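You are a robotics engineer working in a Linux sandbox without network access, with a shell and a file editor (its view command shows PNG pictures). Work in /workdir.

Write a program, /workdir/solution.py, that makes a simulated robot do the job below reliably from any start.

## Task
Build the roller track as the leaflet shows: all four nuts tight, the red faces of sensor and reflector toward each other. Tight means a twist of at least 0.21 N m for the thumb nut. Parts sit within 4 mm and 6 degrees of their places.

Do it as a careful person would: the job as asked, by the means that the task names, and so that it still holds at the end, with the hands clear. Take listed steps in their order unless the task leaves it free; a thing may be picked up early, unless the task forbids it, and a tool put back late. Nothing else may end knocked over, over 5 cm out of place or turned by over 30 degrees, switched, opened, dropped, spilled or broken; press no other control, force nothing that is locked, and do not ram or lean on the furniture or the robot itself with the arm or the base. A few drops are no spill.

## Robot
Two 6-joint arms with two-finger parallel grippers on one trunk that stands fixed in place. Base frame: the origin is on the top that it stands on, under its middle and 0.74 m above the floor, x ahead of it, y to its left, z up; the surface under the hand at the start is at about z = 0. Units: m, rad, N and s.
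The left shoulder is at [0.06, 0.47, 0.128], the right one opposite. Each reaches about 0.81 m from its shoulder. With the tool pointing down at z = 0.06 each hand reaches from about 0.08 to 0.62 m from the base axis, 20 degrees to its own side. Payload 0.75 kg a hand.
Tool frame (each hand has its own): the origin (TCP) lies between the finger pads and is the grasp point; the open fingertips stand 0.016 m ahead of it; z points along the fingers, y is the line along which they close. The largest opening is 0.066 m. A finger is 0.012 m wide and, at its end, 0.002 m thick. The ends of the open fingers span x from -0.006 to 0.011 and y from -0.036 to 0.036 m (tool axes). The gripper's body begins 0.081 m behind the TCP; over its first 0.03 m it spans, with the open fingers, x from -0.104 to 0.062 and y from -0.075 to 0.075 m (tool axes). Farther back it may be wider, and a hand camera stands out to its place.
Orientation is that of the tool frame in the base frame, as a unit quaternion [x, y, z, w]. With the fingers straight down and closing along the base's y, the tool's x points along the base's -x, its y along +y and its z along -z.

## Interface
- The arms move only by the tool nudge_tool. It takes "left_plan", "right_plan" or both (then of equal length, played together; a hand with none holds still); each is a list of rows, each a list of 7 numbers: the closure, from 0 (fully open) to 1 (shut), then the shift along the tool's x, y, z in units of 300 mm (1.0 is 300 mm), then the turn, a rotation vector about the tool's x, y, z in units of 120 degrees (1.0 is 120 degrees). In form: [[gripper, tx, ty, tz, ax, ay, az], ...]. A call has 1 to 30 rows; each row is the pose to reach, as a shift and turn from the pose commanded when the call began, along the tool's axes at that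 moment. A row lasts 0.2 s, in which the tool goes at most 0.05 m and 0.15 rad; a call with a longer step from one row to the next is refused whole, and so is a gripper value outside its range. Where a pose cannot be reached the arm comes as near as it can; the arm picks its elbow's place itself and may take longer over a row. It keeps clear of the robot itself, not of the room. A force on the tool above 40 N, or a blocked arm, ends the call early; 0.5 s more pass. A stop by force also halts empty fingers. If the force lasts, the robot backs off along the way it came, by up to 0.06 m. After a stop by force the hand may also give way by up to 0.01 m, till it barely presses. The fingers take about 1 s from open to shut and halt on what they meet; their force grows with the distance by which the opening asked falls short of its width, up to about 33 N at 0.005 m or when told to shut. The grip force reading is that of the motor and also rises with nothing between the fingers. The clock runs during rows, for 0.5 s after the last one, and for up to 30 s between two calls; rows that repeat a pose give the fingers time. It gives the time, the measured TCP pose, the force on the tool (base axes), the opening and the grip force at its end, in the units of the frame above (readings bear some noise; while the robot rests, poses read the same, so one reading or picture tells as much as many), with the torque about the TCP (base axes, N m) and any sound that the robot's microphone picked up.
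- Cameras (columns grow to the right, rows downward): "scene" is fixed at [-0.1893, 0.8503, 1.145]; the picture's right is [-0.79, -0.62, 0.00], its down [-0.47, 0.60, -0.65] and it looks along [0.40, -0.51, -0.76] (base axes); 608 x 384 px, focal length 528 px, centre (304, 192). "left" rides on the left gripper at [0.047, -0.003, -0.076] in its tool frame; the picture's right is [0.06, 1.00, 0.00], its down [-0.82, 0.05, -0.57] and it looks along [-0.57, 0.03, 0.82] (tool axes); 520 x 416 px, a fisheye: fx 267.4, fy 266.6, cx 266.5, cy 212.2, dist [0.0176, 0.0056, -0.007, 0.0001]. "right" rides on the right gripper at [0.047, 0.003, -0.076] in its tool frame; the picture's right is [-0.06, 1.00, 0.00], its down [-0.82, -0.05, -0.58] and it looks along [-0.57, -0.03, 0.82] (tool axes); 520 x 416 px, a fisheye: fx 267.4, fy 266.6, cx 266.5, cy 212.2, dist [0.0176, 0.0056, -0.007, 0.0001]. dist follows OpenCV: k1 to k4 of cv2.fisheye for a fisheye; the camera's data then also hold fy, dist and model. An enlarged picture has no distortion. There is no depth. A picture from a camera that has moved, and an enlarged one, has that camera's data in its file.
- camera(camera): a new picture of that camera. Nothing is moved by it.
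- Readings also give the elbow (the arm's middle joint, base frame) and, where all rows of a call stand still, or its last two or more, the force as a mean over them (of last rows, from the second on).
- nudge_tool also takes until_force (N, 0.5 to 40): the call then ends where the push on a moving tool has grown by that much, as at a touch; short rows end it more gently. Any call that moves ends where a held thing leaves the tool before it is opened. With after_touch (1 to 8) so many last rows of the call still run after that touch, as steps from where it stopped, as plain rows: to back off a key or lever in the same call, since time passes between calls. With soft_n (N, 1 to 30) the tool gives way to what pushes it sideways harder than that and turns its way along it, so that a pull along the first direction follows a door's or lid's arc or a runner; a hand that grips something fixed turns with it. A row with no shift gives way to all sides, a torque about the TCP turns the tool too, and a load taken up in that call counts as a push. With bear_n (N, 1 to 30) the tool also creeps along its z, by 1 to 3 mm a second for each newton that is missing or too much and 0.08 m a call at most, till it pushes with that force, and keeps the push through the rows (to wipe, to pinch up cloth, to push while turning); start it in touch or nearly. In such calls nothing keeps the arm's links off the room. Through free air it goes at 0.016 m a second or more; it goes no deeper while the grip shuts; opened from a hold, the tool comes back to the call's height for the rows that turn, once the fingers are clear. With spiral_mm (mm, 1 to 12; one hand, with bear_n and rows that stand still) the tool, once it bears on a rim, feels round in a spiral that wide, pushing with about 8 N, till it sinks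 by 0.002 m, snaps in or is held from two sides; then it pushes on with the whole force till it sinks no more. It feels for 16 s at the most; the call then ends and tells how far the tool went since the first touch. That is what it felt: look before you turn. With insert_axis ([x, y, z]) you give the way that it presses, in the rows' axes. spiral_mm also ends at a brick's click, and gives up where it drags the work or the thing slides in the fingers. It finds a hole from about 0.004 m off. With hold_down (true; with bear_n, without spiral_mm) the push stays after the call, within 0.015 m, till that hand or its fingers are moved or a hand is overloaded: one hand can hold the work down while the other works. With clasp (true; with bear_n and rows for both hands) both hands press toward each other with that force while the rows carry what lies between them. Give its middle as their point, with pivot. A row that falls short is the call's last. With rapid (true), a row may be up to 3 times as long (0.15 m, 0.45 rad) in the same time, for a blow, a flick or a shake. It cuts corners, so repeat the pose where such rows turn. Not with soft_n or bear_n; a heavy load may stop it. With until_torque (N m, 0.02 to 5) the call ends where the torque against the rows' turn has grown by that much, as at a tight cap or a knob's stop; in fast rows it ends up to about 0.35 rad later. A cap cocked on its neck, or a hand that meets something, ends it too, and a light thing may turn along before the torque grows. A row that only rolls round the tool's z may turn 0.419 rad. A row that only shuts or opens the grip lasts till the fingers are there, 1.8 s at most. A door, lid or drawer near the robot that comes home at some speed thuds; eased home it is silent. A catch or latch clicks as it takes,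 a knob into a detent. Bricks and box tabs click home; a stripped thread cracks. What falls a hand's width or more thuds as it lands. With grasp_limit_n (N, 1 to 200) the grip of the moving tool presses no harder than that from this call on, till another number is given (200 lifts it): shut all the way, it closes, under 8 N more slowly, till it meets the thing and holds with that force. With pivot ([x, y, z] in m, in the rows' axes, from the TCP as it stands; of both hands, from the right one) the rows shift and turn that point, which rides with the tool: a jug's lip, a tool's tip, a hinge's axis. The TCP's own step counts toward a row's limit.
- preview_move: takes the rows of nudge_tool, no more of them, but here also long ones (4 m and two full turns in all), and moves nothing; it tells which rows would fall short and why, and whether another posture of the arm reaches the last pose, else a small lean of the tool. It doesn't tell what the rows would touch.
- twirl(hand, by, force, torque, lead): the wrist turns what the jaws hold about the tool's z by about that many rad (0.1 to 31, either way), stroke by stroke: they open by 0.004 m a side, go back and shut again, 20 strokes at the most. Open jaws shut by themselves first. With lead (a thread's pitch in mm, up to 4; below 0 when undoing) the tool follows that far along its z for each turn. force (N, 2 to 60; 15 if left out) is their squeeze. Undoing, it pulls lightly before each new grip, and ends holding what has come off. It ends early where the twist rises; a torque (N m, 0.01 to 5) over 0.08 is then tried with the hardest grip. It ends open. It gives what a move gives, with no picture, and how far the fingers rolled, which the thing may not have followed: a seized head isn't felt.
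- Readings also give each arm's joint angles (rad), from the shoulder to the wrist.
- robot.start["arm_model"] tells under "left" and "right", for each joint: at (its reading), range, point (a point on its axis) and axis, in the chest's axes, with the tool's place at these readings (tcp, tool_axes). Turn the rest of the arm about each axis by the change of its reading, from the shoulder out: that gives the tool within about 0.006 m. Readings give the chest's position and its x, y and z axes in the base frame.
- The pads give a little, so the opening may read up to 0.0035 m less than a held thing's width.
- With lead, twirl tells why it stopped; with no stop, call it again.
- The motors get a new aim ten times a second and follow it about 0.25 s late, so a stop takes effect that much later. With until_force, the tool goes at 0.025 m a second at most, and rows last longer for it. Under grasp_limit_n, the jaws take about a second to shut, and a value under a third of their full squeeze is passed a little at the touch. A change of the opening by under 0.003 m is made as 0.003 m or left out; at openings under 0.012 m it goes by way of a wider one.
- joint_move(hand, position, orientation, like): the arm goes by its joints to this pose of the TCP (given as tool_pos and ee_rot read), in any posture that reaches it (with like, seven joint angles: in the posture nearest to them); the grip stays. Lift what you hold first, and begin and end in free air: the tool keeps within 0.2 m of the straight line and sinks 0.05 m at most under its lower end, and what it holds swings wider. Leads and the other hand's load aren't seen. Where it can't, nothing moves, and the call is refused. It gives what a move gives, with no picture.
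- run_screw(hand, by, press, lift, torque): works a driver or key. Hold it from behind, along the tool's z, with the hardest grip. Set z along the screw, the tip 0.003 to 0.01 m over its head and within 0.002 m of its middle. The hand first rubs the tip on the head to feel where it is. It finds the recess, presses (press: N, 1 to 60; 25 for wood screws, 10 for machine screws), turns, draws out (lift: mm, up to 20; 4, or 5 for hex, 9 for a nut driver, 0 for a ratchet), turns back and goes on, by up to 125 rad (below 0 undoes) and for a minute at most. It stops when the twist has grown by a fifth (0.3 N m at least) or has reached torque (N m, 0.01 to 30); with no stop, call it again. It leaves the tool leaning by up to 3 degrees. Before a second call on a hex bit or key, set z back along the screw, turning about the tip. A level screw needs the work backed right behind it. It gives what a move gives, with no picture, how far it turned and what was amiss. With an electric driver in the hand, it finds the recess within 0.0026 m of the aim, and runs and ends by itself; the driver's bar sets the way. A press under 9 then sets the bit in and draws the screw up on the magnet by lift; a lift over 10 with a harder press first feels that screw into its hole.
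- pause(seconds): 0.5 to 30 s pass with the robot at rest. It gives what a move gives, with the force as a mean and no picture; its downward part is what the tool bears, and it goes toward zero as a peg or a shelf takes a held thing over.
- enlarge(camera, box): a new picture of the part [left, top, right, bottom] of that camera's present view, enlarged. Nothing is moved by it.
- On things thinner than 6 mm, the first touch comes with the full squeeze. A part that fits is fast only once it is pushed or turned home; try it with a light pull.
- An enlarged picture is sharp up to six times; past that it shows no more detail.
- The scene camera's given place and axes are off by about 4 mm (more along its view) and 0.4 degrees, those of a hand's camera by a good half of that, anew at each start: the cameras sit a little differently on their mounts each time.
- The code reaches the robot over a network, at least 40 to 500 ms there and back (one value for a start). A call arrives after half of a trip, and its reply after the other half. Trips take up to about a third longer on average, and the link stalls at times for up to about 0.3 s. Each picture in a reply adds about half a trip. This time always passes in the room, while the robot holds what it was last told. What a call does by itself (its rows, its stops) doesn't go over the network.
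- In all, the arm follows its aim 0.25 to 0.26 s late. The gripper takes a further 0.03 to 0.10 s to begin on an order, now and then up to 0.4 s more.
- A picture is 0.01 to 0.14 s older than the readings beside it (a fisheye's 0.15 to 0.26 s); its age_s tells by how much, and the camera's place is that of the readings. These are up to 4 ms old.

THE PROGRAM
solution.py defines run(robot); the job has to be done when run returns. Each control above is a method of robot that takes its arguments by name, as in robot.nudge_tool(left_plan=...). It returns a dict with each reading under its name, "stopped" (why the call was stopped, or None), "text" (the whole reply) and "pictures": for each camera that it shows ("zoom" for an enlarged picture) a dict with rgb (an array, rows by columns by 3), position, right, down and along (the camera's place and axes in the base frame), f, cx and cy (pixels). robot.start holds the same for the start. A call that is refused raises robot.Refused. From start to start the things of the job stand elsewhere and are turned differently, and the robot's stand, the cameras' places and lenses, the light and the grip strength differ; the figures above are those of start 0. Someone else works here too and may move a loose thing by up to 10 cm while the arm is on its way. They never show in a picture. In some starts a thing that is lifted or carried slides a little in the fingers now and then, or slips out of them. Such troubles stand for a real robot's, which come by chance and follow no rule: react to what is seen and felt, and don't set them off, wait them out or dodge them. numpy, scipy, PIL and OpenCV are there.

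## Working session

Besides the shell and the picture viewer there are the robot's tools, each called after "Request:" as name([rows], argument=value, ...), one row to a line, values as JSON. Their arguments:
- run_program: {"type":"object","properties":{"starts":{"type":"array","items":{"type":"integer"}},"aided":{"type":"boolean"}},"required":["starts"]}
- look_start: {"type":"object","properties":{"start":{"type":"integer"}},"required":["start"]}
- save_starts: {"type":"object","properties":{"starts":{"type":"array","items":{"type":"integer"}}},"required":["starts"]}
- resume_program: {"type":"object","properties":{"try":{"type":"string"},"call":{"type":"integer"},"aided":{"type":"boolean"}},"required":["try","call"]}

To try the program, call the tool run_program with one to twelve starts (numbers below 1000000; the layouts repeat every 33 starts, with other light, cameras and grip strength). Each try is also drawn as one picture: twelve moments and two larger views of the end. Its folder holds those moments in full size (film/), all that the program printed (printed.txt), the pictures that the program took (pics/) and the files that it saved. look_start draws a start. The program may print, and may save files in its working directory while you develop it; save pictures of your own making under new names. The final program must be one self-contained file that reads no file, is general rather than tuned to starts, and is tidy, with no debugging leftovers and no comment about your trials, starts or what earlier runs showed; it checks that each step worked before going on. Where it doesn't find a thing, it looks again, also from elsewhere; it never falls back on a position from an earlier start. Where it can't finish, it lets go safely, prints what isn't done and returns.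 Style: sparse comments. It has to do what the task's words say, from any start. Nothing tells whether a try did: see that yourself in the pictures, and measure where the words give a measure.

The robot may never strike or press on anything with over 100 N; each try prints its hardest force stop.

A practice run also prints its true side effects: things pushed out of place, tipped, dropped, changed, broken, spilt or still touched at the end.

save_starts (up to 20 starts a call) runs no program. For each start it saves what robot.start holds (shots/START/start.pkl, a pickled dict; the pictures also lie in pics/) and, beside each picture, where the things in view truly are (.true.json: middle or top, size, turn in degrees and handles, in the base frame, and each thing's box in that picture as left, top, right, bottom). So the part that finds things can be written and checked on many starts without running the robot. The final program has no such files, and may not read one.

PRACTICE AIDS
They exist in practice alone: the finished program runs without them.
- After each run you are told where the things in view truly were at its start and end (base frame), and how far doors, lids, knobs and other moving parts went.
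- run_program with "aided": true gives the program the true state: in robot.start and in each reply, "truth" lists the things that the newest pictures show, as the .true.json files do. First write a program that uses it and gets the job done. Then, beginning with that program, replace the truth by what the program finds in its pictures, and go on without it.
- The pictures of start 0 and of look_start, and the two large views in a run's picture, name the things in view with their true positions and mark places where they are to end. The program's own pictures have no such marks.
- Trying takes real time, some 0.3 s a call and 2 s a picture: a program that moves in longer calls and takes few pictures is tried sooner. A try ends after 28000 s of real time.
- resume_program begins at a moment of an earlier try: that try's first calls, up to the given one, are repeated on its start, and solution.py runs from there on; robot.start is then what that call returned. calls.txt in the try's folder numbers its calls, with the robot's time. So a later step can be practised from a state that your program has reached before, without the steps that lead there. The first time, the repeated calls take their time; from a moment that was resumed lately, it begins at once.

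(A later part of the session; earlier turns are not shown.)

Request:
run_program(starts=[20,18,19,43,28,29,30,31,6,7,22,25])

```text
start 20: the program ran to its end; ended at 2992 s after 1209 calls; force stops 0; side effects: none; picture: runs/034_start20/film.png
truly, at the start (base frame, m): slotted rail middle [0.37, 0.231, 0.02], turned -11.0 degrees; guide strip middle [0.613, 0.456, 0.008], turned 101.0 degrees; slotted rail middle [0.276, 0.332, 0.02], turned -166.0 degrees; guide strip middle [0.38, 0.401, 0.008], turned 0.0 degrees; plain roller middle [0.306, -0.352, 0.024], turned -97.0 degrees; plain roller middle [0.38, -0.043, 0.026], turned -61.0 degrees; plain roller middle [0.324, -0.21, 0.024], turned -97.0 degrees; brake roller middle [0.257, -0.515, 0.014], turned 74.0 degrees; plain roller middle [0.312, -0.305, 0.024], turned -97.0 degrees; light sensor middle [0.517, 0.477, 0.038], turned -24.0 degrees; reflector middle [0.393, 0.504, 0.038], turned -148.0 degrees; end stop middle [0.29, 0.452, 0.031], turned -81.0 degrees; thumb nut middle [0.469, -0.219, 0.009], turned 107.0 degrees; thumb nut middle [0.498, -0.316, 0.009], turned -162.0 degrees; thumb nut middle [0.675, -0.322, 0.009], turned 106.0 degrees; thumb nut middle [0.567, -0.365, 0.009], turned -29.0 degrees
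truly, at the end (base frame, m): slotted rail middle [0.262, 0.047, 0.032], turned -90.0 degrees; guide strip middle [0.262, 0.047, 0.06], turned 90.0 degrees; slotted rail middle [0.438, 0.047, 0.032], turned -90.0 degrees; guide strip middle [0.438, 0.047, 0.06], turned 90.0 degrees; plain roller middle [0.349, -0.049, 0.042], turned 90.0 degrees; plain roller middle [0.35, 0.143, 0.042], turned -90.0 degrees; plain roller middle [0.35, 0.096, 0.042], turned 90.0 degrees; brake roller middle [0.349, 0.0, 0.042], turned 90.0 degrees; plain roller middle [0.35, 0.048, 0.042], turned 90.0 degrees; light sensor middle [0.438, -0.13, 0.05], turned -90.0 degrees; reflector middle [0.262, -0.131, 0.05], turned -90.0 degrees; end stop middle [0.35, -0.159, 0.043], turned -90.0 degrees; thumb nut middle [0.438, 0.173, 0.077], turned 43.0 degrees; thumb nut middle [0.262, 0.173, 0.077], turned 103.0 degrees; thumb nut middle [0.262, -0.077, 0.077], turned 72.0 degrees; thumb nut middle [0.438, -0.077, 0.077], turned 71.0 degrees
[] 1
calls 1209 pics 220 t 2991.7 real 2972 cpu 230

start 18: the program ran to its end; ended at 2524 s after 1210 calls; force stops 0; side effects: none; picture: runs/034_start18/film.png
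truly, at the start (base frame, m): slotted rail middle [0.255, 0.176, 0.02], turned 5.0 degrees; guide strip middle [0.356, 0.305, 0.008], turned -3.0 degrees; slotted rail middle [0.304, 0.248, 0.02], turned -6.0 degrees; guide strip middle [0.33, 0.351, 0.008], turned 0.0 degrees; plain roller middle [0.277, -0.581, 0.014], turned -94.0 degrees; plain roller middle [0.279, -0.473, 0.024], turned -90.0 degrees; plain roller middle [0.311, -0.125, 0.026], turned -74.0 degrees; brake roller middle [0.278, -0.329, 0.024], turned -90.0 degrees; plain roller middle [0.278, -0.377, 0.024], turned -90.0 degrees; light sensor middle [0.62, 0.38, 0.038], turned -143.0 degrees; reflector middle [0.537, 0.255, 0.038], turned 37.0 degrees; end stop middle [0.374, 0.426, 0.031], turned 16.0 degrees; thumb nut middle [0.424, 0.044, 0.009], turned 166.0 degrees; thumb nut middle [0.427, -0.294, 0.009], turned 93.0 degrees; thumb nut middle [0.6, -0.395, 0.009], turned 11.0 degrees; thumb nut middle [0.457, -0.35, 0.009], turned -103.0 degrees
truly, at the end (base frame, m): slotted rail middle [0.388, -0.003, 0.032], turned 90.0 degrees; guide strip middle [0.388, -0.003, 0.06], turned -90.0 degrees; slotted rail middle [0.212, -0.002, 0.032], turned 90.0 degrees; guide strip middle [0.212, -0.003, 0.06], turned -90.0 degrees; plain roller middle [0.3, 0.046, 0.042], turned -90.0 degrees; plain roller middle [0.298, -0.003, 0.042], turned -90.0 degrees; plain roller middle [0.301, 0.094, 0.042], turned -90.0 degrees; brake roller middle [0.3, -0.05, 0.042], turned -90.0 degrees; plain roller middle [0.3, -0.098, 0.042], turned -90.0 degrees; light sensor middle [0.388, -0.181, 0.05], turned -90.0 degrees; reflector middle [0.212, -0.18, 0.05], turned -92.0 degrees; end stop middle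 [0.3, -0.209, 0.043], turned -90.0 degrees; thumb nut middle [0.388, 0.122, 0.077], turned 165.0 degrees; thumb nut middle [0.388, -0.128, 0.077], turned 15.0 degrees; thumb nut middle [0.212, -0.127, 0.077], turned 46.0 degrees; thumb nut middle [0.212, 0.123, 0.077], turned 131.0 degrees
[] 0
calls 1210 pics 217 t 2524.0 real 2637 cpu 176

start 19: the program ran to its end; ended at 2579 s after 1142 calls; force stops 0; side effects: none; picture: runs/034_start19/film.png
truly, at the start (base frame, m): slotted rail middle [0.352, 0.135, 0.02], turned 1.0 degrees; guide strip middle [0.418, 0.388, 0.008], turned 1.0 degrees; slotted rail middle [0.162, 0.245, 0.02], turned -27.0 degrees; guide strip middle [0.585, 0.314, 0.008], turned 170.0 degrees; plain roller middle [0.294, -0.461, 0.024], turned -92.0 degrees; plain roller middle [0.292, -0.509, 0.024], turned -92.0 degrees; plain roller middle [0.342, -0.184, 0.026], turned -126.0 degrees; brake roller middle [0.345, -0.616, 0.014], turned -122.0 degrees; plain roller middle [0.296, -0.413, 0.024], turned -92.0 degrees; light sensor middle [0.42, 0.203, 0.038], turned 81.0 degrees; reflector middle [0.641, 0.192, 0.038], turned 41.0 degrees; end stop middle [0.371, 0.295, 0.031], turned -112.0 degrees; thumb nut middle [0.439, -0.42, 0.009], turned 149.0 degrees; thumb nut middle [0.492, -0.616, 0.009], turned 137.0 degrees; thumb nut middle [0.66, -0.378, 0.009], turned -31.0 degrees; leaflet middle [0.611, -0.087, 0.133], turned -88.0 degrees
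truly, at the end (base frame, m): slotted rail middle [0.438, -0.053, 0.032], turned -90.0 degrees; guide strip middle [0.262, -0.053, 0.06], turned -90.0 degrees; slotted rail middle [0.262, -0.052, 0.032], turned -90.0 degrees; guide strip middle [0.438, -0.052, 0.06], turned 90.0 degrees; plain roller middle [0.349, -0.149, 0.042], turned 90.0 degrees; plain roller middle [0.35, -0.004, 0.042], turned -90.0 degrees; plain roller middle [0.35, 0.043, 0.042], turned -90.0 degrees; brake roller middle [0.35, -0.101, 0.042], turned 90.0 degrees; plain roller middle [0.348, -0.053, 0.042], turned 90.0 degrees; light sensor middle [0.438, -0.231, 0.05], turned -91.0 degrees; reflector middle [0.262, -0.231, 0.05], turned -90.0 degrees; end stop middle [0.346, -0.263, 0.051], turned 89.0 degrees; thumb nut middle [0.438, 0.073, 0.077], turned 104.0 degrees; thumb nut middle [0.438, -0.177, 0.077], turned -159.0 degrees; thumb nut middle [0.262, -0.177, 0.077], turned -168.0 degrees; thumb nut middle [0.262, 0.073, 0.077], turned -77.0 degrees
[] 0
calls 1142 pics 207 t 2578.8 real 2589 cpu 205

start 43: the program ran to its end; ended at 2483 s after 1186 calls; force stops 0; side effects: none; picture: runs/034_start43/film.png
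truly, at the start (base frame, m): slotted rail middle [0.297, 0.198, 0.02], turned 2.0 degrees; guide strip middle [0.39, 0.313, 0.008], turned 2.0 degrees; slotted rail middle [0.308, 0.249, 0.02], turned -1.0 degrees; guide strip middle [0.433, 0.356, 0.008], turned 1.0 degrees; plain roller middle [0.613, -0.383, 0.014], turned -150.0 degrees; plain roller middle [0.273, -0.501, 0.024], turned -85.0 degrees; plain roller middle [0.256, -0.31, 0.024], turned -85.0 degrees; brake roller middle [0.351, -0.091, 0.026], turned -50.0 degrees; plain roller middle [0.264, -0.406, 0.024], turned -85.0 degrees; light sensor middle [0.102, 0.293, 0.038], turned 102.0 degrees; reflector middle [0.629, 0.22, 0.038], turned -176.0 degrees; end stop middle [0.326, 0.406, 0.031], turned -87.0 degrees; thumb nut middle [0.294, -0.597, 0.009], turned -162.0 degrees; thumb nut middle [0.471, -0.128, 0.009], turned -129.0 degrees; thumb nut middle [0.458, -0.402, 0.009], turned 36.0 degrees; thumb nut middle [0.497, -0.521, 0.009], turned -24.0 degrees
truly, at the end (base frame, m): slotted rail middle [0.438, -0.003, 0.032], turned 90.0 degrees; guide strip middle [0.262, -0.003, 0.06], turned -90.0 degrees; slotted rail middle [0.262, -0.003, 0.032], turned -90.0 degrees; guide strip middle [0.438, -0.003, 0.06], turned 90.0 degrees; plain roller middle [0.351, -0.099, 0.042], turned 90.0 degrees; plain roller middle [0.35, -0.002, 0.042], turned -90.0 degrees; plain roller middle [0.351, 0.094, 0.042], turned -90.0 degrees; brake roller middle [0.348, -0.051, 0.042], turned -90.0 degrees; plain roller middle [0.35, 0.046, 0.042], turned -90.0 degrees; light sensor middle [0.438, -0.18, 0.05], turned -90.0 degrees; reflector middle [0.262, -0.181, 0.05], turned -90.0 degrees; end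 stop middle [0.35, -0.209, 0.043], turned -90.0 degrees; thumb nut middle [0.262, 0.123, 0.077], turned 103.0 degrees; thumb nut middle [0.262, -0.127, 0.077], turned 134.0 degrees; thumb nut middle [0.438, 0.123, 0.077], turned -16.0 degrees; thumb nut middle [0.438, -0.128, 0.077], turned -48.0 degrees
[] 1
calls 1186 pics 218 t 2483.3 real 2611 cpu 237

start 28: the program ran to its end; ended at 2598 s after 1243 calls; force stops 0; side effects: none; picture: runs/034_start28/film.png
truly, at the start (base frame, m): slotted rail middle [0.511, 0.307, 0.02], turned 179.0 degrees; guide strip middle [0.478, 0.401, 0.008], turned -1.0 degrees; slotted rail middle [0.173, -0.004, 0.02], turned -66.0 degrees; guide strip middle [0.368, 0.467, 0.008], turned -9.0 degrees; plain roller middle [0.319, -0.319, 0.024], turned -91.0 degrees; plain roller middle [0.278, -0.459, 0.014], turned 64.0 degrees; plain roller middle [0.322, -0.175, 0.024], turned -91.0 degrees; brake roller middle [0.415, 0.006, 0.026], turned -39.0 degrees; plain roller middle [0.32, -0.271, 0.024], turned -91.0 degrees; light sensor middle [0.46, 0.535, 0.038], turned 70.0 degrees; reflector middle [0.539, 0.546, 0.038], turned -105.0 degrees; end stop middle [0.2, 0.294, 0.031], turned 83.0 degrees; thumb nut middle [0.535, -0.187, 0.009], turned 42.0 degrees; thumb nut middle [0.567, -0.337, 0.009], turned -47.0 degrees; thumb nut middle [0.603, -0.232, 0.009], turned 63.0 degrees; thumb nut middle [0.461, -0.332, 0.009], turned 54.0 degrees
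truly, at the end (base frame, m): slotted rail middle [0.262, 0.097, 0.032], turned 90.0 degrees; guide strip middle [0.262, 0.097, 0.06], turned -90.0 degrees; slotted rail middle [0.438, 0.097, 0.032], turned -90.0 degrees; guide strip middle [0.438, 0.097, 0.06], turned 90.0 degrees; plain roller middle [0.349, 0.002, 0.042], turned -90.0 degrees; plain roller middle [0.351, 0.193, 0.042], turned -90.0 degrees; plain roller middle [0.35, 0.145, 0.042], turned -90.0 degrees; brake roller middle [0.35, 0.049, 0.042], turned 90.0 degrees; plain roller middle [0.35, 0.097, 0.042], turned 90.0 degrees; light sensor middle [0.438, -0.08, 0.05], turned -89.0 degrees; reflector middle [0.262, -0.08, 0.05], turned -90.0 degrees; end stop middle [0.35, -0.11, 0.043], turned -90.0 degrees; thumb nut middle [0.438, -0.027, 0.077], turned 68.0 degrees; thumb nut middle [0.262, 0.223, 0.077], turned -136.0 degrees; thumb nut middle [0.262, -0.027, 0.077], turned 14.0 degrees; thumb nut middle [0.438, 0.223, 0.077], turned -17.0 degrees
[] 0
calls 1243 pics 222 t 2598.0 real 2730 cpu 219

start 29: the program ran to its end; ended at 2705 s after 1140 calls; force stops 0; side effects: none; picture: runs/034_start29/film.png
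truly, at the start (base frame, m): slotted rail middle [0.149, 0.106, 0.02], turned 97.0 degrees; guide strip middle [0.374, 0.238, 0.008], turned 2.0 degrees; slotted rail middle [0.351, 0.151, 0.02], turned 9.0 degrees; guide strip middle [0.206, 0.301, 0.008], turned 174.0 degrees; plain roller middle [0.347, -0.623, 0.014], turned -73.0 degrees; plain roller middle [0.481, -0.401, 0.014], turned -6.0 degrees; plain roller middle [0.438, -0.038, 0.026], turned -150.0 degrees; brake roller middle [0.21, -0.303, 0.014], turned 84.0 degrees; plain roller middle [0.326, -0.443, 0.024], turned -86.0 degrees; light sensor middle [0.47, 0.371, 0.038], turned -81.0 degrees; reflector middle [0.396, 0.302, 0.038], turned 136.0 degrees; end stop middle [0.609, 0.28, 0.031], turned -33.0 degrees; thumb nut middle [0.218, -0.052, 0.009], turned 125.0 degrees; thumb nut middle [0.675, -0.415, 0.009], turned -72.0 degrees; thumb nut middle [0.475, -0.249, 0.009], turned 122.0 degrees; thumb nut middle [0.573, -0.416, 0.009], turned 41.0 degrees
truly, at the end (base frame, m): slotted rail middle [0.438, -0.053, 0.032], turned 90.0 degrees; guide strip middle [0.262, -0.052, 0.06], turned -90.0 degrees; slotted rail middle [0.262, -0.053, 0.032], turned 90.0 degrees; guide strip middle [0.438, -0.053, 0.06], turned 90.0 degrees; plain roller middle [0.35, -0.148, 0.042], turned -90.0 degrees; plain roller middle [0.348, -0.005, 0.042], turned -90.0 degrees; plain roller middle [0.35, 0.043, 0.042], turned 90.0 degrees; brake roller middle [0.349, -0.1, 0.042], turned 90.0 degrees; plain roller middle [0.349, -0.053, 0.042], turned -90.0 degrees; light sensor middle [0.438, -0.23, 0.05], turned -90.0 degrees; reflector middle [0.262, -0.23, 0.05], turned -90.0 degrees; end stop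 middle [0.35, -0.259, 0.043], turned -90.0 degrees; thumb nut middle [0.438, 0.073, 0.077], turned 103.0 degrees; thumb nut middle [0.262, -0.177, 0.077], turned -168.0 degrees; thumb nut middle [0.262, 0.073, 0.077], turned 43.0 degrees; thumb nut middle [0.438, -0.177, 0.077], turned -48.0 degrees
[] 1
calls 1140 pics 204 t 2704.3 real 2637 cpu 188

start 30: the program ran to its end; ended at 2716 s after 1394 calls; force stops 0; side effects: none; picture: runs/034_start30/film.png
truly, at the start (base frame, m): slotted rail middle [0.231, 0.068, 0.02], turned -88.0 degrees; guide strip middle [0.547, 0.413, 0.008], turned 89.0 degrees; slotted rail middle [0.366, 0.246, 0.02], turned 0.0 degrees; guide strip middle [0.376, 0.344, 0.008], turned 3.0 degrees; plain roller middle [0.486, -0.435, 0.014], turned -2.0 degrees; plain roller middle [0.341, -0.457, 0.024], turned -95.0 degrees; plain roller middle [0.357, -0.266, 0.024], turned -95.0 degrees; brake roller middle [0.353, -0.314, 0.024], turned -95.0 degrees; plain roller middle [0.361, -0.129, 0.026], turned -62.0 degrees; light sensor middle [0.314, 0.196, 0.038], turned 13.0 degrees; reflector middle [0.431, 0.168, 0.038], turned 63.0 degrees; end stop middle [0.376, 0.407, 0.031], turned -72.0 degrees; thumb nut middle [0.57, -0.383, 0.009], turned -80.0 degrees; thumb nut middle [0.295, -0.539, 0.009], turned -156.0 degrees; thumb nut middle [0.476, -0.586, 0.009], turned -94.0 degrees; thumb nut middle [0.57, -0.304, 0.009], turned 115.0 degrees
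truly, at the end (base frame, m): slotted rail middle [0.438, -0.002, 0.032], turned -90.0 degrees; guide strip middle [0.262, -0.002, 0.06], turned -90.0 degrees; slotted rail middle [0.262, -0.002, 0.032], turned 90.0 degrees; guide strip middle [0.438, -0.003, 0.06], turned 90.0 degrees; plain roller middle [0.349, -0.098, 0.042], turned -90.0 degrees; plain roller middle [0.349, 0.046, 0.042], turned -90.0 degrees; plain roller middle [0.348, -0.001, 0.042], turned -90.0 degrees; brake roller middle [0.349, -0.05, 0.042], turned -90.0 degrees; plain roller middle [0.349, 0.095, 0.042], turned 90.0 degrees; light sensor middle [0.438, -0.18, 0.05], turned -90.0 degrees; reflector middle [0.262, -0.181, 0.05], turned -89.0 degrees; end stop middle [0.35, -0.209, 0.043], turned -90.0 degrees; thumb nut middle [0.438, -0.127, 0.077], turned -46.0 degrees; thumb nut middle [0.262, 0.123, 0.077], turned 105.0 degrees; thumb nut middle [0.438, 0.123, 0.077], turned 124.0 degrees; thumb nut middle [0.262, -0.127, 0.077], turned 73.0 degrees
[] 2
calls 1394 pics 239 t 2715.7 real 2786 cpu 230

start 31: the program ran to its end; ended at 2759 s after 1192 calls; force stops 1, the hardest at 40 N; side effects: none; picture: runs/034_start31/film.png
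truly, at the start (base frame, m): slotted rail middle [0.38, 0.245, 0.02], turned 0.0 degrees; guide strip middle [0.362, 0.368, 0.008], turned 0.0 degrees; slotted rail middle [0.527, 0.306, 0.02], turned 176.0 degrees; guide strip middle [0.38, 0.401, 0.008], turned 0.0 degrees; plain roller middle [0.322, -0.546, 0.014], turned 132.0 degrees; plain roller middle [0.532, -0.473, 0.014], turned 3.0 degrees; plain roller middle [0.379, -0.105, 0.026], turned 154.0 degrees; brake roller middle [0.333, -0.28, 0.024], turned -90.0 degrees; plain roller middle [0.333, -0.328, 0.024], turned -90.0 degrees; light sensor middle [0.401, 0.495, 0.038], turned -120.0 degrees; reflector middle [0.488, 0.517, 0.038], turned -46.0 degrees; end stop middle [0.224, 0.442, 0.031], turned -88.0 degrees; thumb nut middle [0.485, -0.126, 0.009], turned 87.0 degrees; thumb nut middle [0.476, -0.42, 0.009], turned 162.0 degrees; thumb nut middle [0.549, -0.319, 0.009], turned 92.0 degrees; thumb nut middle [0.404, -0.501, 0.009], turned 90.0 degrees
truly, at the end (base frame, m): slotted rail middle [0.438, 0.047, 0.032], turned 90.0 degrees; guide strip middle [0.262, 0.047, 0.06], turned -90.0 degrees; slotted rail middle [0.262, 0.047, 0.032], turned -90.0 degrees; guide strip middle [0.438, 0.048, 0.06], turned 90.0 degrees; plain roller middle [0.35, -0.049, 0.042], turned -90.0 degrees; plain roller middle [0.351, 0.048, 0.042], turned -90.0 degrees; plain roller middle [0.351, 0.143, 0.042], turned 90.0 degrees; brake roller middle [0.35, 0.0, 0.042], turned -90.0 degrees; plain roller middle [0.351, 0.095, 0.042], turned -90.0 degrees; light sensor middle [0.438, -0.131, 0.05], turned -91.0 degrees; reflector middle [0.262, -0.13, 0.05], turned -89.0 degrees; end stop middle [0.35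, -0.16, 0.043], turned -90.0 degrees; thumb nut middle [0.262, -0.077, 0.077], turned -11.0 degrees; thumb nut middle [0.438, 0.173, 0.077], turned 100.0 degrees; thumb nut middle [0.438, -0.077, 0.077], turned 132.0 degrees; thumb nut middle [0.262, 0.173, 0.077], turned 46.0 degrees
[] 3
calls 1192 pics 243 t 2758.7 real 2838 cpu 355

start 6: the program ran to its end; ended at 1080 s after 565 calls; force stops 0; side effects: none; picture: runs/034_start6/film.png
truly, at the start (base frame, m): slotted rail middle [0.354, 0.154, 0.02], turned 0.0 degrees; guide strip middle [0.402, 0.242, 0.008], turned 1.0 degrees; slotted rail middle [0.444, 0.203, 0.02], turned -179.0 degrees; guide strip middle [0.372, 0.287, 0.008], turned -1.0 degrees; plain roller middle [0.3, -0.452, 0.024], turned -93.0 degrees; plain roller middle [0.232, -0.615, 0.014], turned 82.0 degrees; plain roller middle [0.595, -0.376, 0.014], turned -87.0 degrees; brake roller middle [0.305, -0.356, 0.024], turned -93.0 degrees; plain roller middle [0.302, -0.404, 0.024], turned -93.0 degrees; light sensor middle [0.497, 0.369, 0.038], turned -102.0 degrees; reflector middle [0.403, 0.379, 0.038], turned -139.0 degrees; end stop middle [0.316, 0.357, 0.031], turned 71.0 degrees; thumb nut middle [0.607, -0.469, 0.009], turned -127.0 degrees; thumb nut middle [0.477, -0.222, 0.009], turned -97.0 degrees; thumb nut middle [0.507, -0.441, 0.009], turned -5.0 degrees; roller cradle middle [0.302, -0.404, 0.014], turned -93.0 degrees
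truly, at the end (base frame, m): slotted rail middle [0.262, -0.052, 0.032], turned -90.0 degrees; guide strip middle [0.363, -0.075, 0.071], turned -45.0 degrees; slotted rail middle [0.438, -0.052, 0.032], turned 90.0 degrees; guide strip middle [0.438, -0.053, 0.06], turned 90.0 degrees; plain roller middle [0.349, -0.004, 0.042], turned -90.0 degrees; plain roller middle [0.349, 0.045, 0.042], turned 90.0 degrees; plain roller middle [0.349, -0.148, 0.042], turned -90.0 degrees; brake roller middle [0.35, -0.1, 0.042], turned 90.0 degrees; plain roller middle [0.35, -0.052, 0.042], turned -90.0 degrees; light sensor middle [0.497, 0.369, 0.038], turned -102.0 degrees; reflector middle [0.403, 0.379, 0.038], turned -139.0 degrees; end stop middle [0.316, 0.357, 0.031], turned 71.0 degrees; thumb nut middle [0.628, -0.565, 0.009], turned -116.0 degrees; thumb nut middle [0.471, -0.252, 0.009], turned 161.0 degrees; thumb nut middle [0.529, -0.507, 0.009], turned 78.0 degrees; thumb nut middle [0.507, -0.441, 0.009], turned -5.0 degrees
EXC Failed('a strip was not in sight')
['near strip', 'nut 1', 'nut 2', 'nut 3', 'nut 4', 'end stop', 'sensor', 'reflector'] 9
calls 565 pics 203 t 1079.7 real 1312 cpu 172

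start 7: the program ran to its end; ended at 2467 s after 1083 calls; force stops 0; side effects: none; picture: runs/034_start7/film.png
truly, at the start (base frame, m): slotted rail middle [0.346, 0.017, 0.02], turned -3.0 degrees; guide strip middle [0.377, 0.144, 0.008], turned 5.0 degrees; slotted rail middle [0.273, 0.087, 0.02], turned 3.0 degrees; guide strip middle [0.352, 0.227, 0.008], turned 4.0 degrees; plain roller middle [0.327, -0.555, 0.024], turned -93.0 degrees; plain roller middle [0.617, -0.621, 0.014], turned 16.0 degrees; plain roller middle [0.288, -0.183, 0.026], turned -133.0 degrees; brake roller middle [0.332, -0.459, 0.024], turned -93.0 degrees; plain roller middle [0.329, -0.507, 0.024], turned -93.0 degrees; light sensor middle [0.476, -0.124, 0.038], turned 141.0 degrees; reflector middle [0.637, 0.087, 0.038], turned -22.0 degrees; end stop middle [0.122, 0.261, 0.031], turned -17.0 degrees; thumb nut middle [0.486, -0.632, 0.009], turned -41.0 degrees; thumb nut middle [0.131, -0.295, 0.009], turned -83.0 degrees; thumb nut middle [0.508, -0.701, 0.009], turned -5.0 degrees; thumb nut middle [0.473, -0.526, 0.009], turned -80.0 degrees
truly, at the end (base frame, m): slotted rail middle [0.438, -0.152, 0.032], turned 90.0 degrees; guide strip middle [0.262, -0.153, 0.06], turned -90.0 degrees; slotted rail middle [0.262, -0.152, 0.032], turned -90.0 degrees; guide strip middle [0.438, -0.152, 0.06], turned 90.0 degrees; plain roller middle [0.348, -0.056, 0.042], turned -90.0 degrees; plain roller middle [0.351, -0.248, 0.042], turned -90.0 degrees; plain roller middle [0.351, -0.152, 0.042], turned -90.0 degrees; brake roller middle [0.35, -0.2, 0.042], turned 90.0 degrees; plain roller middle [0.35, -0.104, 0.042], turned 90.0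 degrees; light sensor middle [0.439, -0.33, 0.05], turned -90.0 degrees; reflector middle [0.262, -0.331, 0.05], turned -90.0 degrees; end stop middle [0.351, -0.36, 0.043], turned -90.0 degrees; thumb nut middle [0.438, -0.277, 0.077], turned -42.0 degrees; thumb nut middle [0.262, -0.277, 0.077], turned -42.0 degrees; thumb nut middle [0.262, -0.027, 0.077], turned 105.0 degrees; thumb nut middle [0.438, -0.027, 0.077], turned -48.0 degrees
[] 0
calls 1083 pics 194 t 2466.6 real 2474 cpu 176

start 22: the program ran to its end; ended at 2490 s after 1215 calls; force stops 0; side effects: none; picture: runs/034_start22/film.png
truly, at the start (base frame, m): slotted rail middle [0.372, 0.287, 0.02], turned 171.0 degrees; guide strip middle [0.381, 0.413, 0.008], turned -179.0 degrees; slotted rail middle [0.383, 0.358, 0.02], turned -4.0 degrees; guide strip middle [0.423, 0.462, 0.008], turned -4.0 degrees; plain roller middle [0.381, -0.246, 0.02], turned -5.0 degrees; plain roller middle [0.333, -0.374, 0.024], turned -90.0 degrees; plain roller middle [0.482, -0.093, 0.014], turned -3.0 degrees; brake roller middle [0.368, -0.462, 0.014], turned -73.0 degrees; plain roller middle [0.345, 0.037, 0.026], turned 108.0 degrees; light sensor middle [0.479, 0.211, 0.038], turned 129.0 degrees; reflector middle [0.168, 0.562, 0.038], turned -92.0 degrees; end stop middle [0.647, 0.52, 0.031], turned -59.0 degrees; thumb nut middle [0.562, -0.392, 0.009], turned -96.0 degrees; thumb nut middle [0.528, -0.327, 0.009], turned 53.0 degrees; thumb nut middle [0.197, -0.104, 0.009], turned 171.0 degrees; thumb nut middle [0.482, -0.235, 0.009], turned -21.0 degrees
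truly, at the end (base frame, m): slotted rail middle [0.438, 0.097, 0.032], turned -90.0 degrees; guide strip middle [0.262, 0.097, 0.06], turned 90.0 degrees; slotted rail middle [0.262, 0.097, 0.032], turned -90.0 degrees; guide strip middle [0.438, 0.097, 0.06], turned 90.0 degrees; plain roller middle [0.351, 0.097, 0.042], turned -90.0 degrees; plain roller middle [0.351, 0.146, 0.042], turned -90.0 degrees; plain roller middle [0.349, 0.001, 0.042], turned -90.0 degrees; brake roller middle [0.35, 0.049, 0.042], turned -90.0 degrees; plain roller middle [0.35, 0.194, 0.042], turned 90.0 degrees; light sensor middle [0.438, -0.081, 0.05], turned -89.0 degrees; reflector middle [0.262, -0.08, 0.05], turned -89.0 degrees; end stop middle [0.35, -0.109, 0.043], turned -90.0 degrees; thumb nut middle [0.262, -0.027, 0.077], turned -76.0 degrees; thumb nut middle [0.262, 0.223, 0.077], turned -12.0 degrees; thumb nut middle [0.438, 0.222, 0.077], turned -105.0 degrees; thumb nut middle [0.438, -0.028, 0.077], turned 70.0 degrees
[] 3
calls 1215 pics 230 t 2490.0 real 2663 cpu 234

start 25: the program ran to its end; ended at 727 s after 367 calls; force stops 0; side effects: none; picture: runs/034_start25/film.png
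truly, at the start (base frame, m): slotted rail middle [0.386, 0.154, 0.02], turned -2.0 degrees; guide strip middle [0.38, 0.249, 0.008], turned 0.0 degrees; slotted rail middle [0.373, 0.2, 0.02], turned 2.0 degrees; guide strip middle [0.624, 0.282, 0.008], turned -74.0 degrees; plain roller middle [0.185, -0.245, 0.014], turned 46.0 degrees; plain roller middle [0.333, -0.524, 0.024], turned -90.0 degrees; plain roller middle [0.392, -0.061, 0.026], turned -161.0 degrees; brake roller middle [0.333, -0.38, 0.024], turned -90.0 degrees; plain roller middle [0.333, -0.428, 0.024], turned -90.0 degrees; light sensor middle [0.399, 0.303, 0.038], turned 175.0 degrees; reflector middle [0.541, 0.349, 0.038], turned -122.0 degrees; end stop middle [0.172, 0.283, 0.031], turned 140.0 degrees; thumb nut middle [0.582, -0.577, 0.009], turned -143.0 degrees; thumb nut middle [0.545, -0.43, 0.009], turned -96.0 degrees; thumb nut middle [0.484, -0.491, 0.009], turned -108.0 degrees; thumb nut middle [0.35, -0.598, 0.009], turned -178.0 degrees
truly, at the end (base frame, m): slotted rail middle [0.438, -0.052, 0.032], turned -90.0 degrees; guide strip middle [0.38, 0.249, 0.008], turned 0.0 degrees; slotted rail middle [0.262, -0.052, 0.032], turned 90.0 degrees; guide strip middle [0.624, 0.282, 0.008], turned -74.0 degrees; plain roller middle [0.349, -0.052, 0.042], turned -90.0 degrees; plain roller middle [0.349, -0.004, 0.042], turned -90.0 degrees; plain roller middle [0.349, 0.044, 0.042], turned -90.0 degrees; brake roller middle [0.349, -0.1, 0.042], turned -90.0 degrees; plain roller middle [0.333, -0.3, 0.014], turned -89.0 degrees; light sensor middle [0.399, 0.303, 0.038], turned 175.0 degrees; reflector middle [0.541, 0.349, 0.038], turned -122.0 degrees; end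 stop middle [0.172, 0.283, 0.031], turned 140.0 degrees; thumb nut middle [0.582, -0.577, 0.009], turned -143.0 degrees; thumb nut middle [0.545, -0.43, 0.009], turned -96.0 degrees; thumb nut middle [0.484, -0.491, 0.009], turned -108.0 degrees; thumb nut middle [0.35, -0.598, 0.009], turned -178.0 degrees
EXC Lost("the roller can't be got at")
['roller 5', 'far strip', 'near strip', 'nut 1', 'nut 2', 'nut 3', 'nut 4', 'end stop', 'sensor', 'reflector'] 8
calls 367 pics 128 t 727.2 real 945 cpu 138
```

```bash
cd /workdir; for s in 20 43 29 30 31 6 22 25; do echo "-- $s"; grep "FAILED\| ! " runs/034_start$s/log.txt | grep -v "torque grew\|sank" | cut -c1-130; done; awk '/-> end stop/{p=1} /-> sensor/{p=0} p' runs/034_start19/log.txt | sed 's/  */ /g' | cut -c1-150
```

```text
-- 20
872 FAILED the nut is not where it should be
-- 43
167 ! nudge_tool stopped in row 3 (right hand): the held thing left the tool; the commanded pose is now the measured one
167 FAILED the right arm was stopped: stopped in row 3 (right hand): the held thing left the tool; the commanded pose is now the m
-- 29
146 FAILED the roller is not where it should be
-- 30
402 FAILED the nut is not where it should be
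1213 ! nudge_tool stopped in row 1 (left hand): the held thing left the tool; the commanded pose is now the measured one
1213 FAILED the left arm was stopped: stopped in row 1 (left hand): the held thing left the tool; the commanded pose is now the me
-- 31
89 ! nudge_tool stopped in row 4 (left hand): the held thing left the tool; the commanded pose is now the measured one
89 FAILED the left arm was stopped: stopped in row 4 (left hand): the held thing left the tool; the commanded pose is now the meas
170 ! nudge_tool stopped in row 4 (left hand): the force on the tool passed its limit at 40 N (the readings are from after the sto
170 FAILED the left arm was stopped: stopped in row 4 (left hand): the force on the tool passed its limit at 40 N (the readings ar
174 ! nudge_tool stopped in row 4 (left hand): the held thing left the tool; the commanded pose is now the measured one
176 FAILED the rail has slipped
992 ! nudge_tool stopped in row 2 (right hand): the held thing left the tool; the commanded pose is now the measured one
-- 6
159 FAILED the roller is not where it should be
369 FAILED the left arm fell short
371 ! nudge_tool stopped in row 6 (left hand): the held thing left the tool; the commanded pose is now the measured one
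371 FAILED the left arm was stopped: stopped in row 6 (left hand): the held thing left the tool; the commanded pose is now the mea
403 FAILED a strip was not in sight
436 FAILED a strip was not in sight
469 FAILED a strip was not in sight
500 FAILED a strip was not in sight
532 FAILED a strip was not in sight
564 FAILED a strip was not in sight
-- 22
1047 ! nudge_tool stopped in row 4 (left hand): the held thing left the tool; the commanded pose is now the measured one
1047 FAILED the left arm was stopped: stopped in row 4 (left hand): the held thing left the tool; the commanded pose is now the me
1066 ! nudge_tool stopped in row 4 (left hand): the held thing left the tool; the commanded pose is now the measured one
1066 FAILED the left arm was stopped: stopped in row 4 (left hand): the held thing left the tool; the commanded pose is now the me
1208 FAILED the left arm fell short
-- 25
308 ! nudge_tool stopped in row 8 (right hand): the held thing left the tool; the commanded pose is now the measured one
308 FAILED the right arm was stopped: stopped in row 8 (right hand): the held thing left the tool; the commanded pose is now the m
318 FAILED the roller can't be got at
326 FAILED the roller can't be got at
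334 FAILED the roller can't be got at
342 FAILED the roller can't be got at
350 FAILED the roller can't be got at
358 FAILED the roller can't be got at
366 FAILED the roller can't be got at
1010 == right end stop -> end stop 0.0 tilt 0
1013 refine end stop 72 1.0 1.0 [-0.2 -0.1 1.8 -0. -0.1 1.4]
1015 refine end stop 72 0.93 0.93 [ 0.2 0. 1.5 -0. -0.1 1.4]
1018 grip [ 1.1 0.2 0.7 1.4 0.3 -3.9] [ 1.6 0.6 1.8 0.8 -0.5 -6.7] 0.0193
1021 in hand end stop 52 0.83 [-0.1 -0.5 -0.3 8.4 11.6 -4.9]
1024 in hand end stop 52 0.72 [-0.2 0.1 -0.5 -2.1 11.6 -5. ]
1024 plate 3 0.58 [-0. -0.5 0.1]
1028 above [-1.1 -0.2 2.7 -1.1 -0.2 3.3]
1030 in hand end stop 53 0.72 [-0.8 0.1 -0.3 -1.8 27.6 -7. ]
1030 plate 4 0.5 [-0. -0.6 0.1]
1030 level 0.007 [-0.6 0. 0.9 -0.6 -0.1 1.9] [1.5 1. 3.7] 
1032 in hand end stop 53 0.78 [-1.2 0.2 -0.1 -4.1 39.5 -3.5]
1032 plate 3 0.79 [-0. -0.4 0. ]
1032 level 0.08 [-0.3 0.3 1.8 -0.3 0.3 2.7] [1.6 0.4 8.9] 
1036 confirm end stop 72 1.0 1.0 False [ 0.5 0.4 0.3 0.1 -0.4 -2. ]
1036 == left sensor -> [ 0.177 -0. ] 2.5 tilt 0
1039 refine sensor 79 0.65 0.65 [ 0.1 -0.1 0.4 0.2 -0.3 10.6]
1041 refine sensor 103 0.78 0.78 [ 0.3 0.1 0.3 -0.1 -0.9 -10.3]
1044 grip [ 0.3 0.2 -1.5 -0.9 2. 6.8] [ 0.4 0.4 -1.2 -1.5 3. 4.6] 0.021
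1047 in hand sensor 71 0.86 [ 0.7 -0.2 -0.1 2. -10.2 -2.8]
1050 in hand sensor 72 0.88 [ 0.9 -0.1 -0.2 0.3 -13.5 -2. ]
1052 in hand sensor 72 0.82 [ 1.2 -0.4 -0.3 -3.2 -13.2 -2.8]
```

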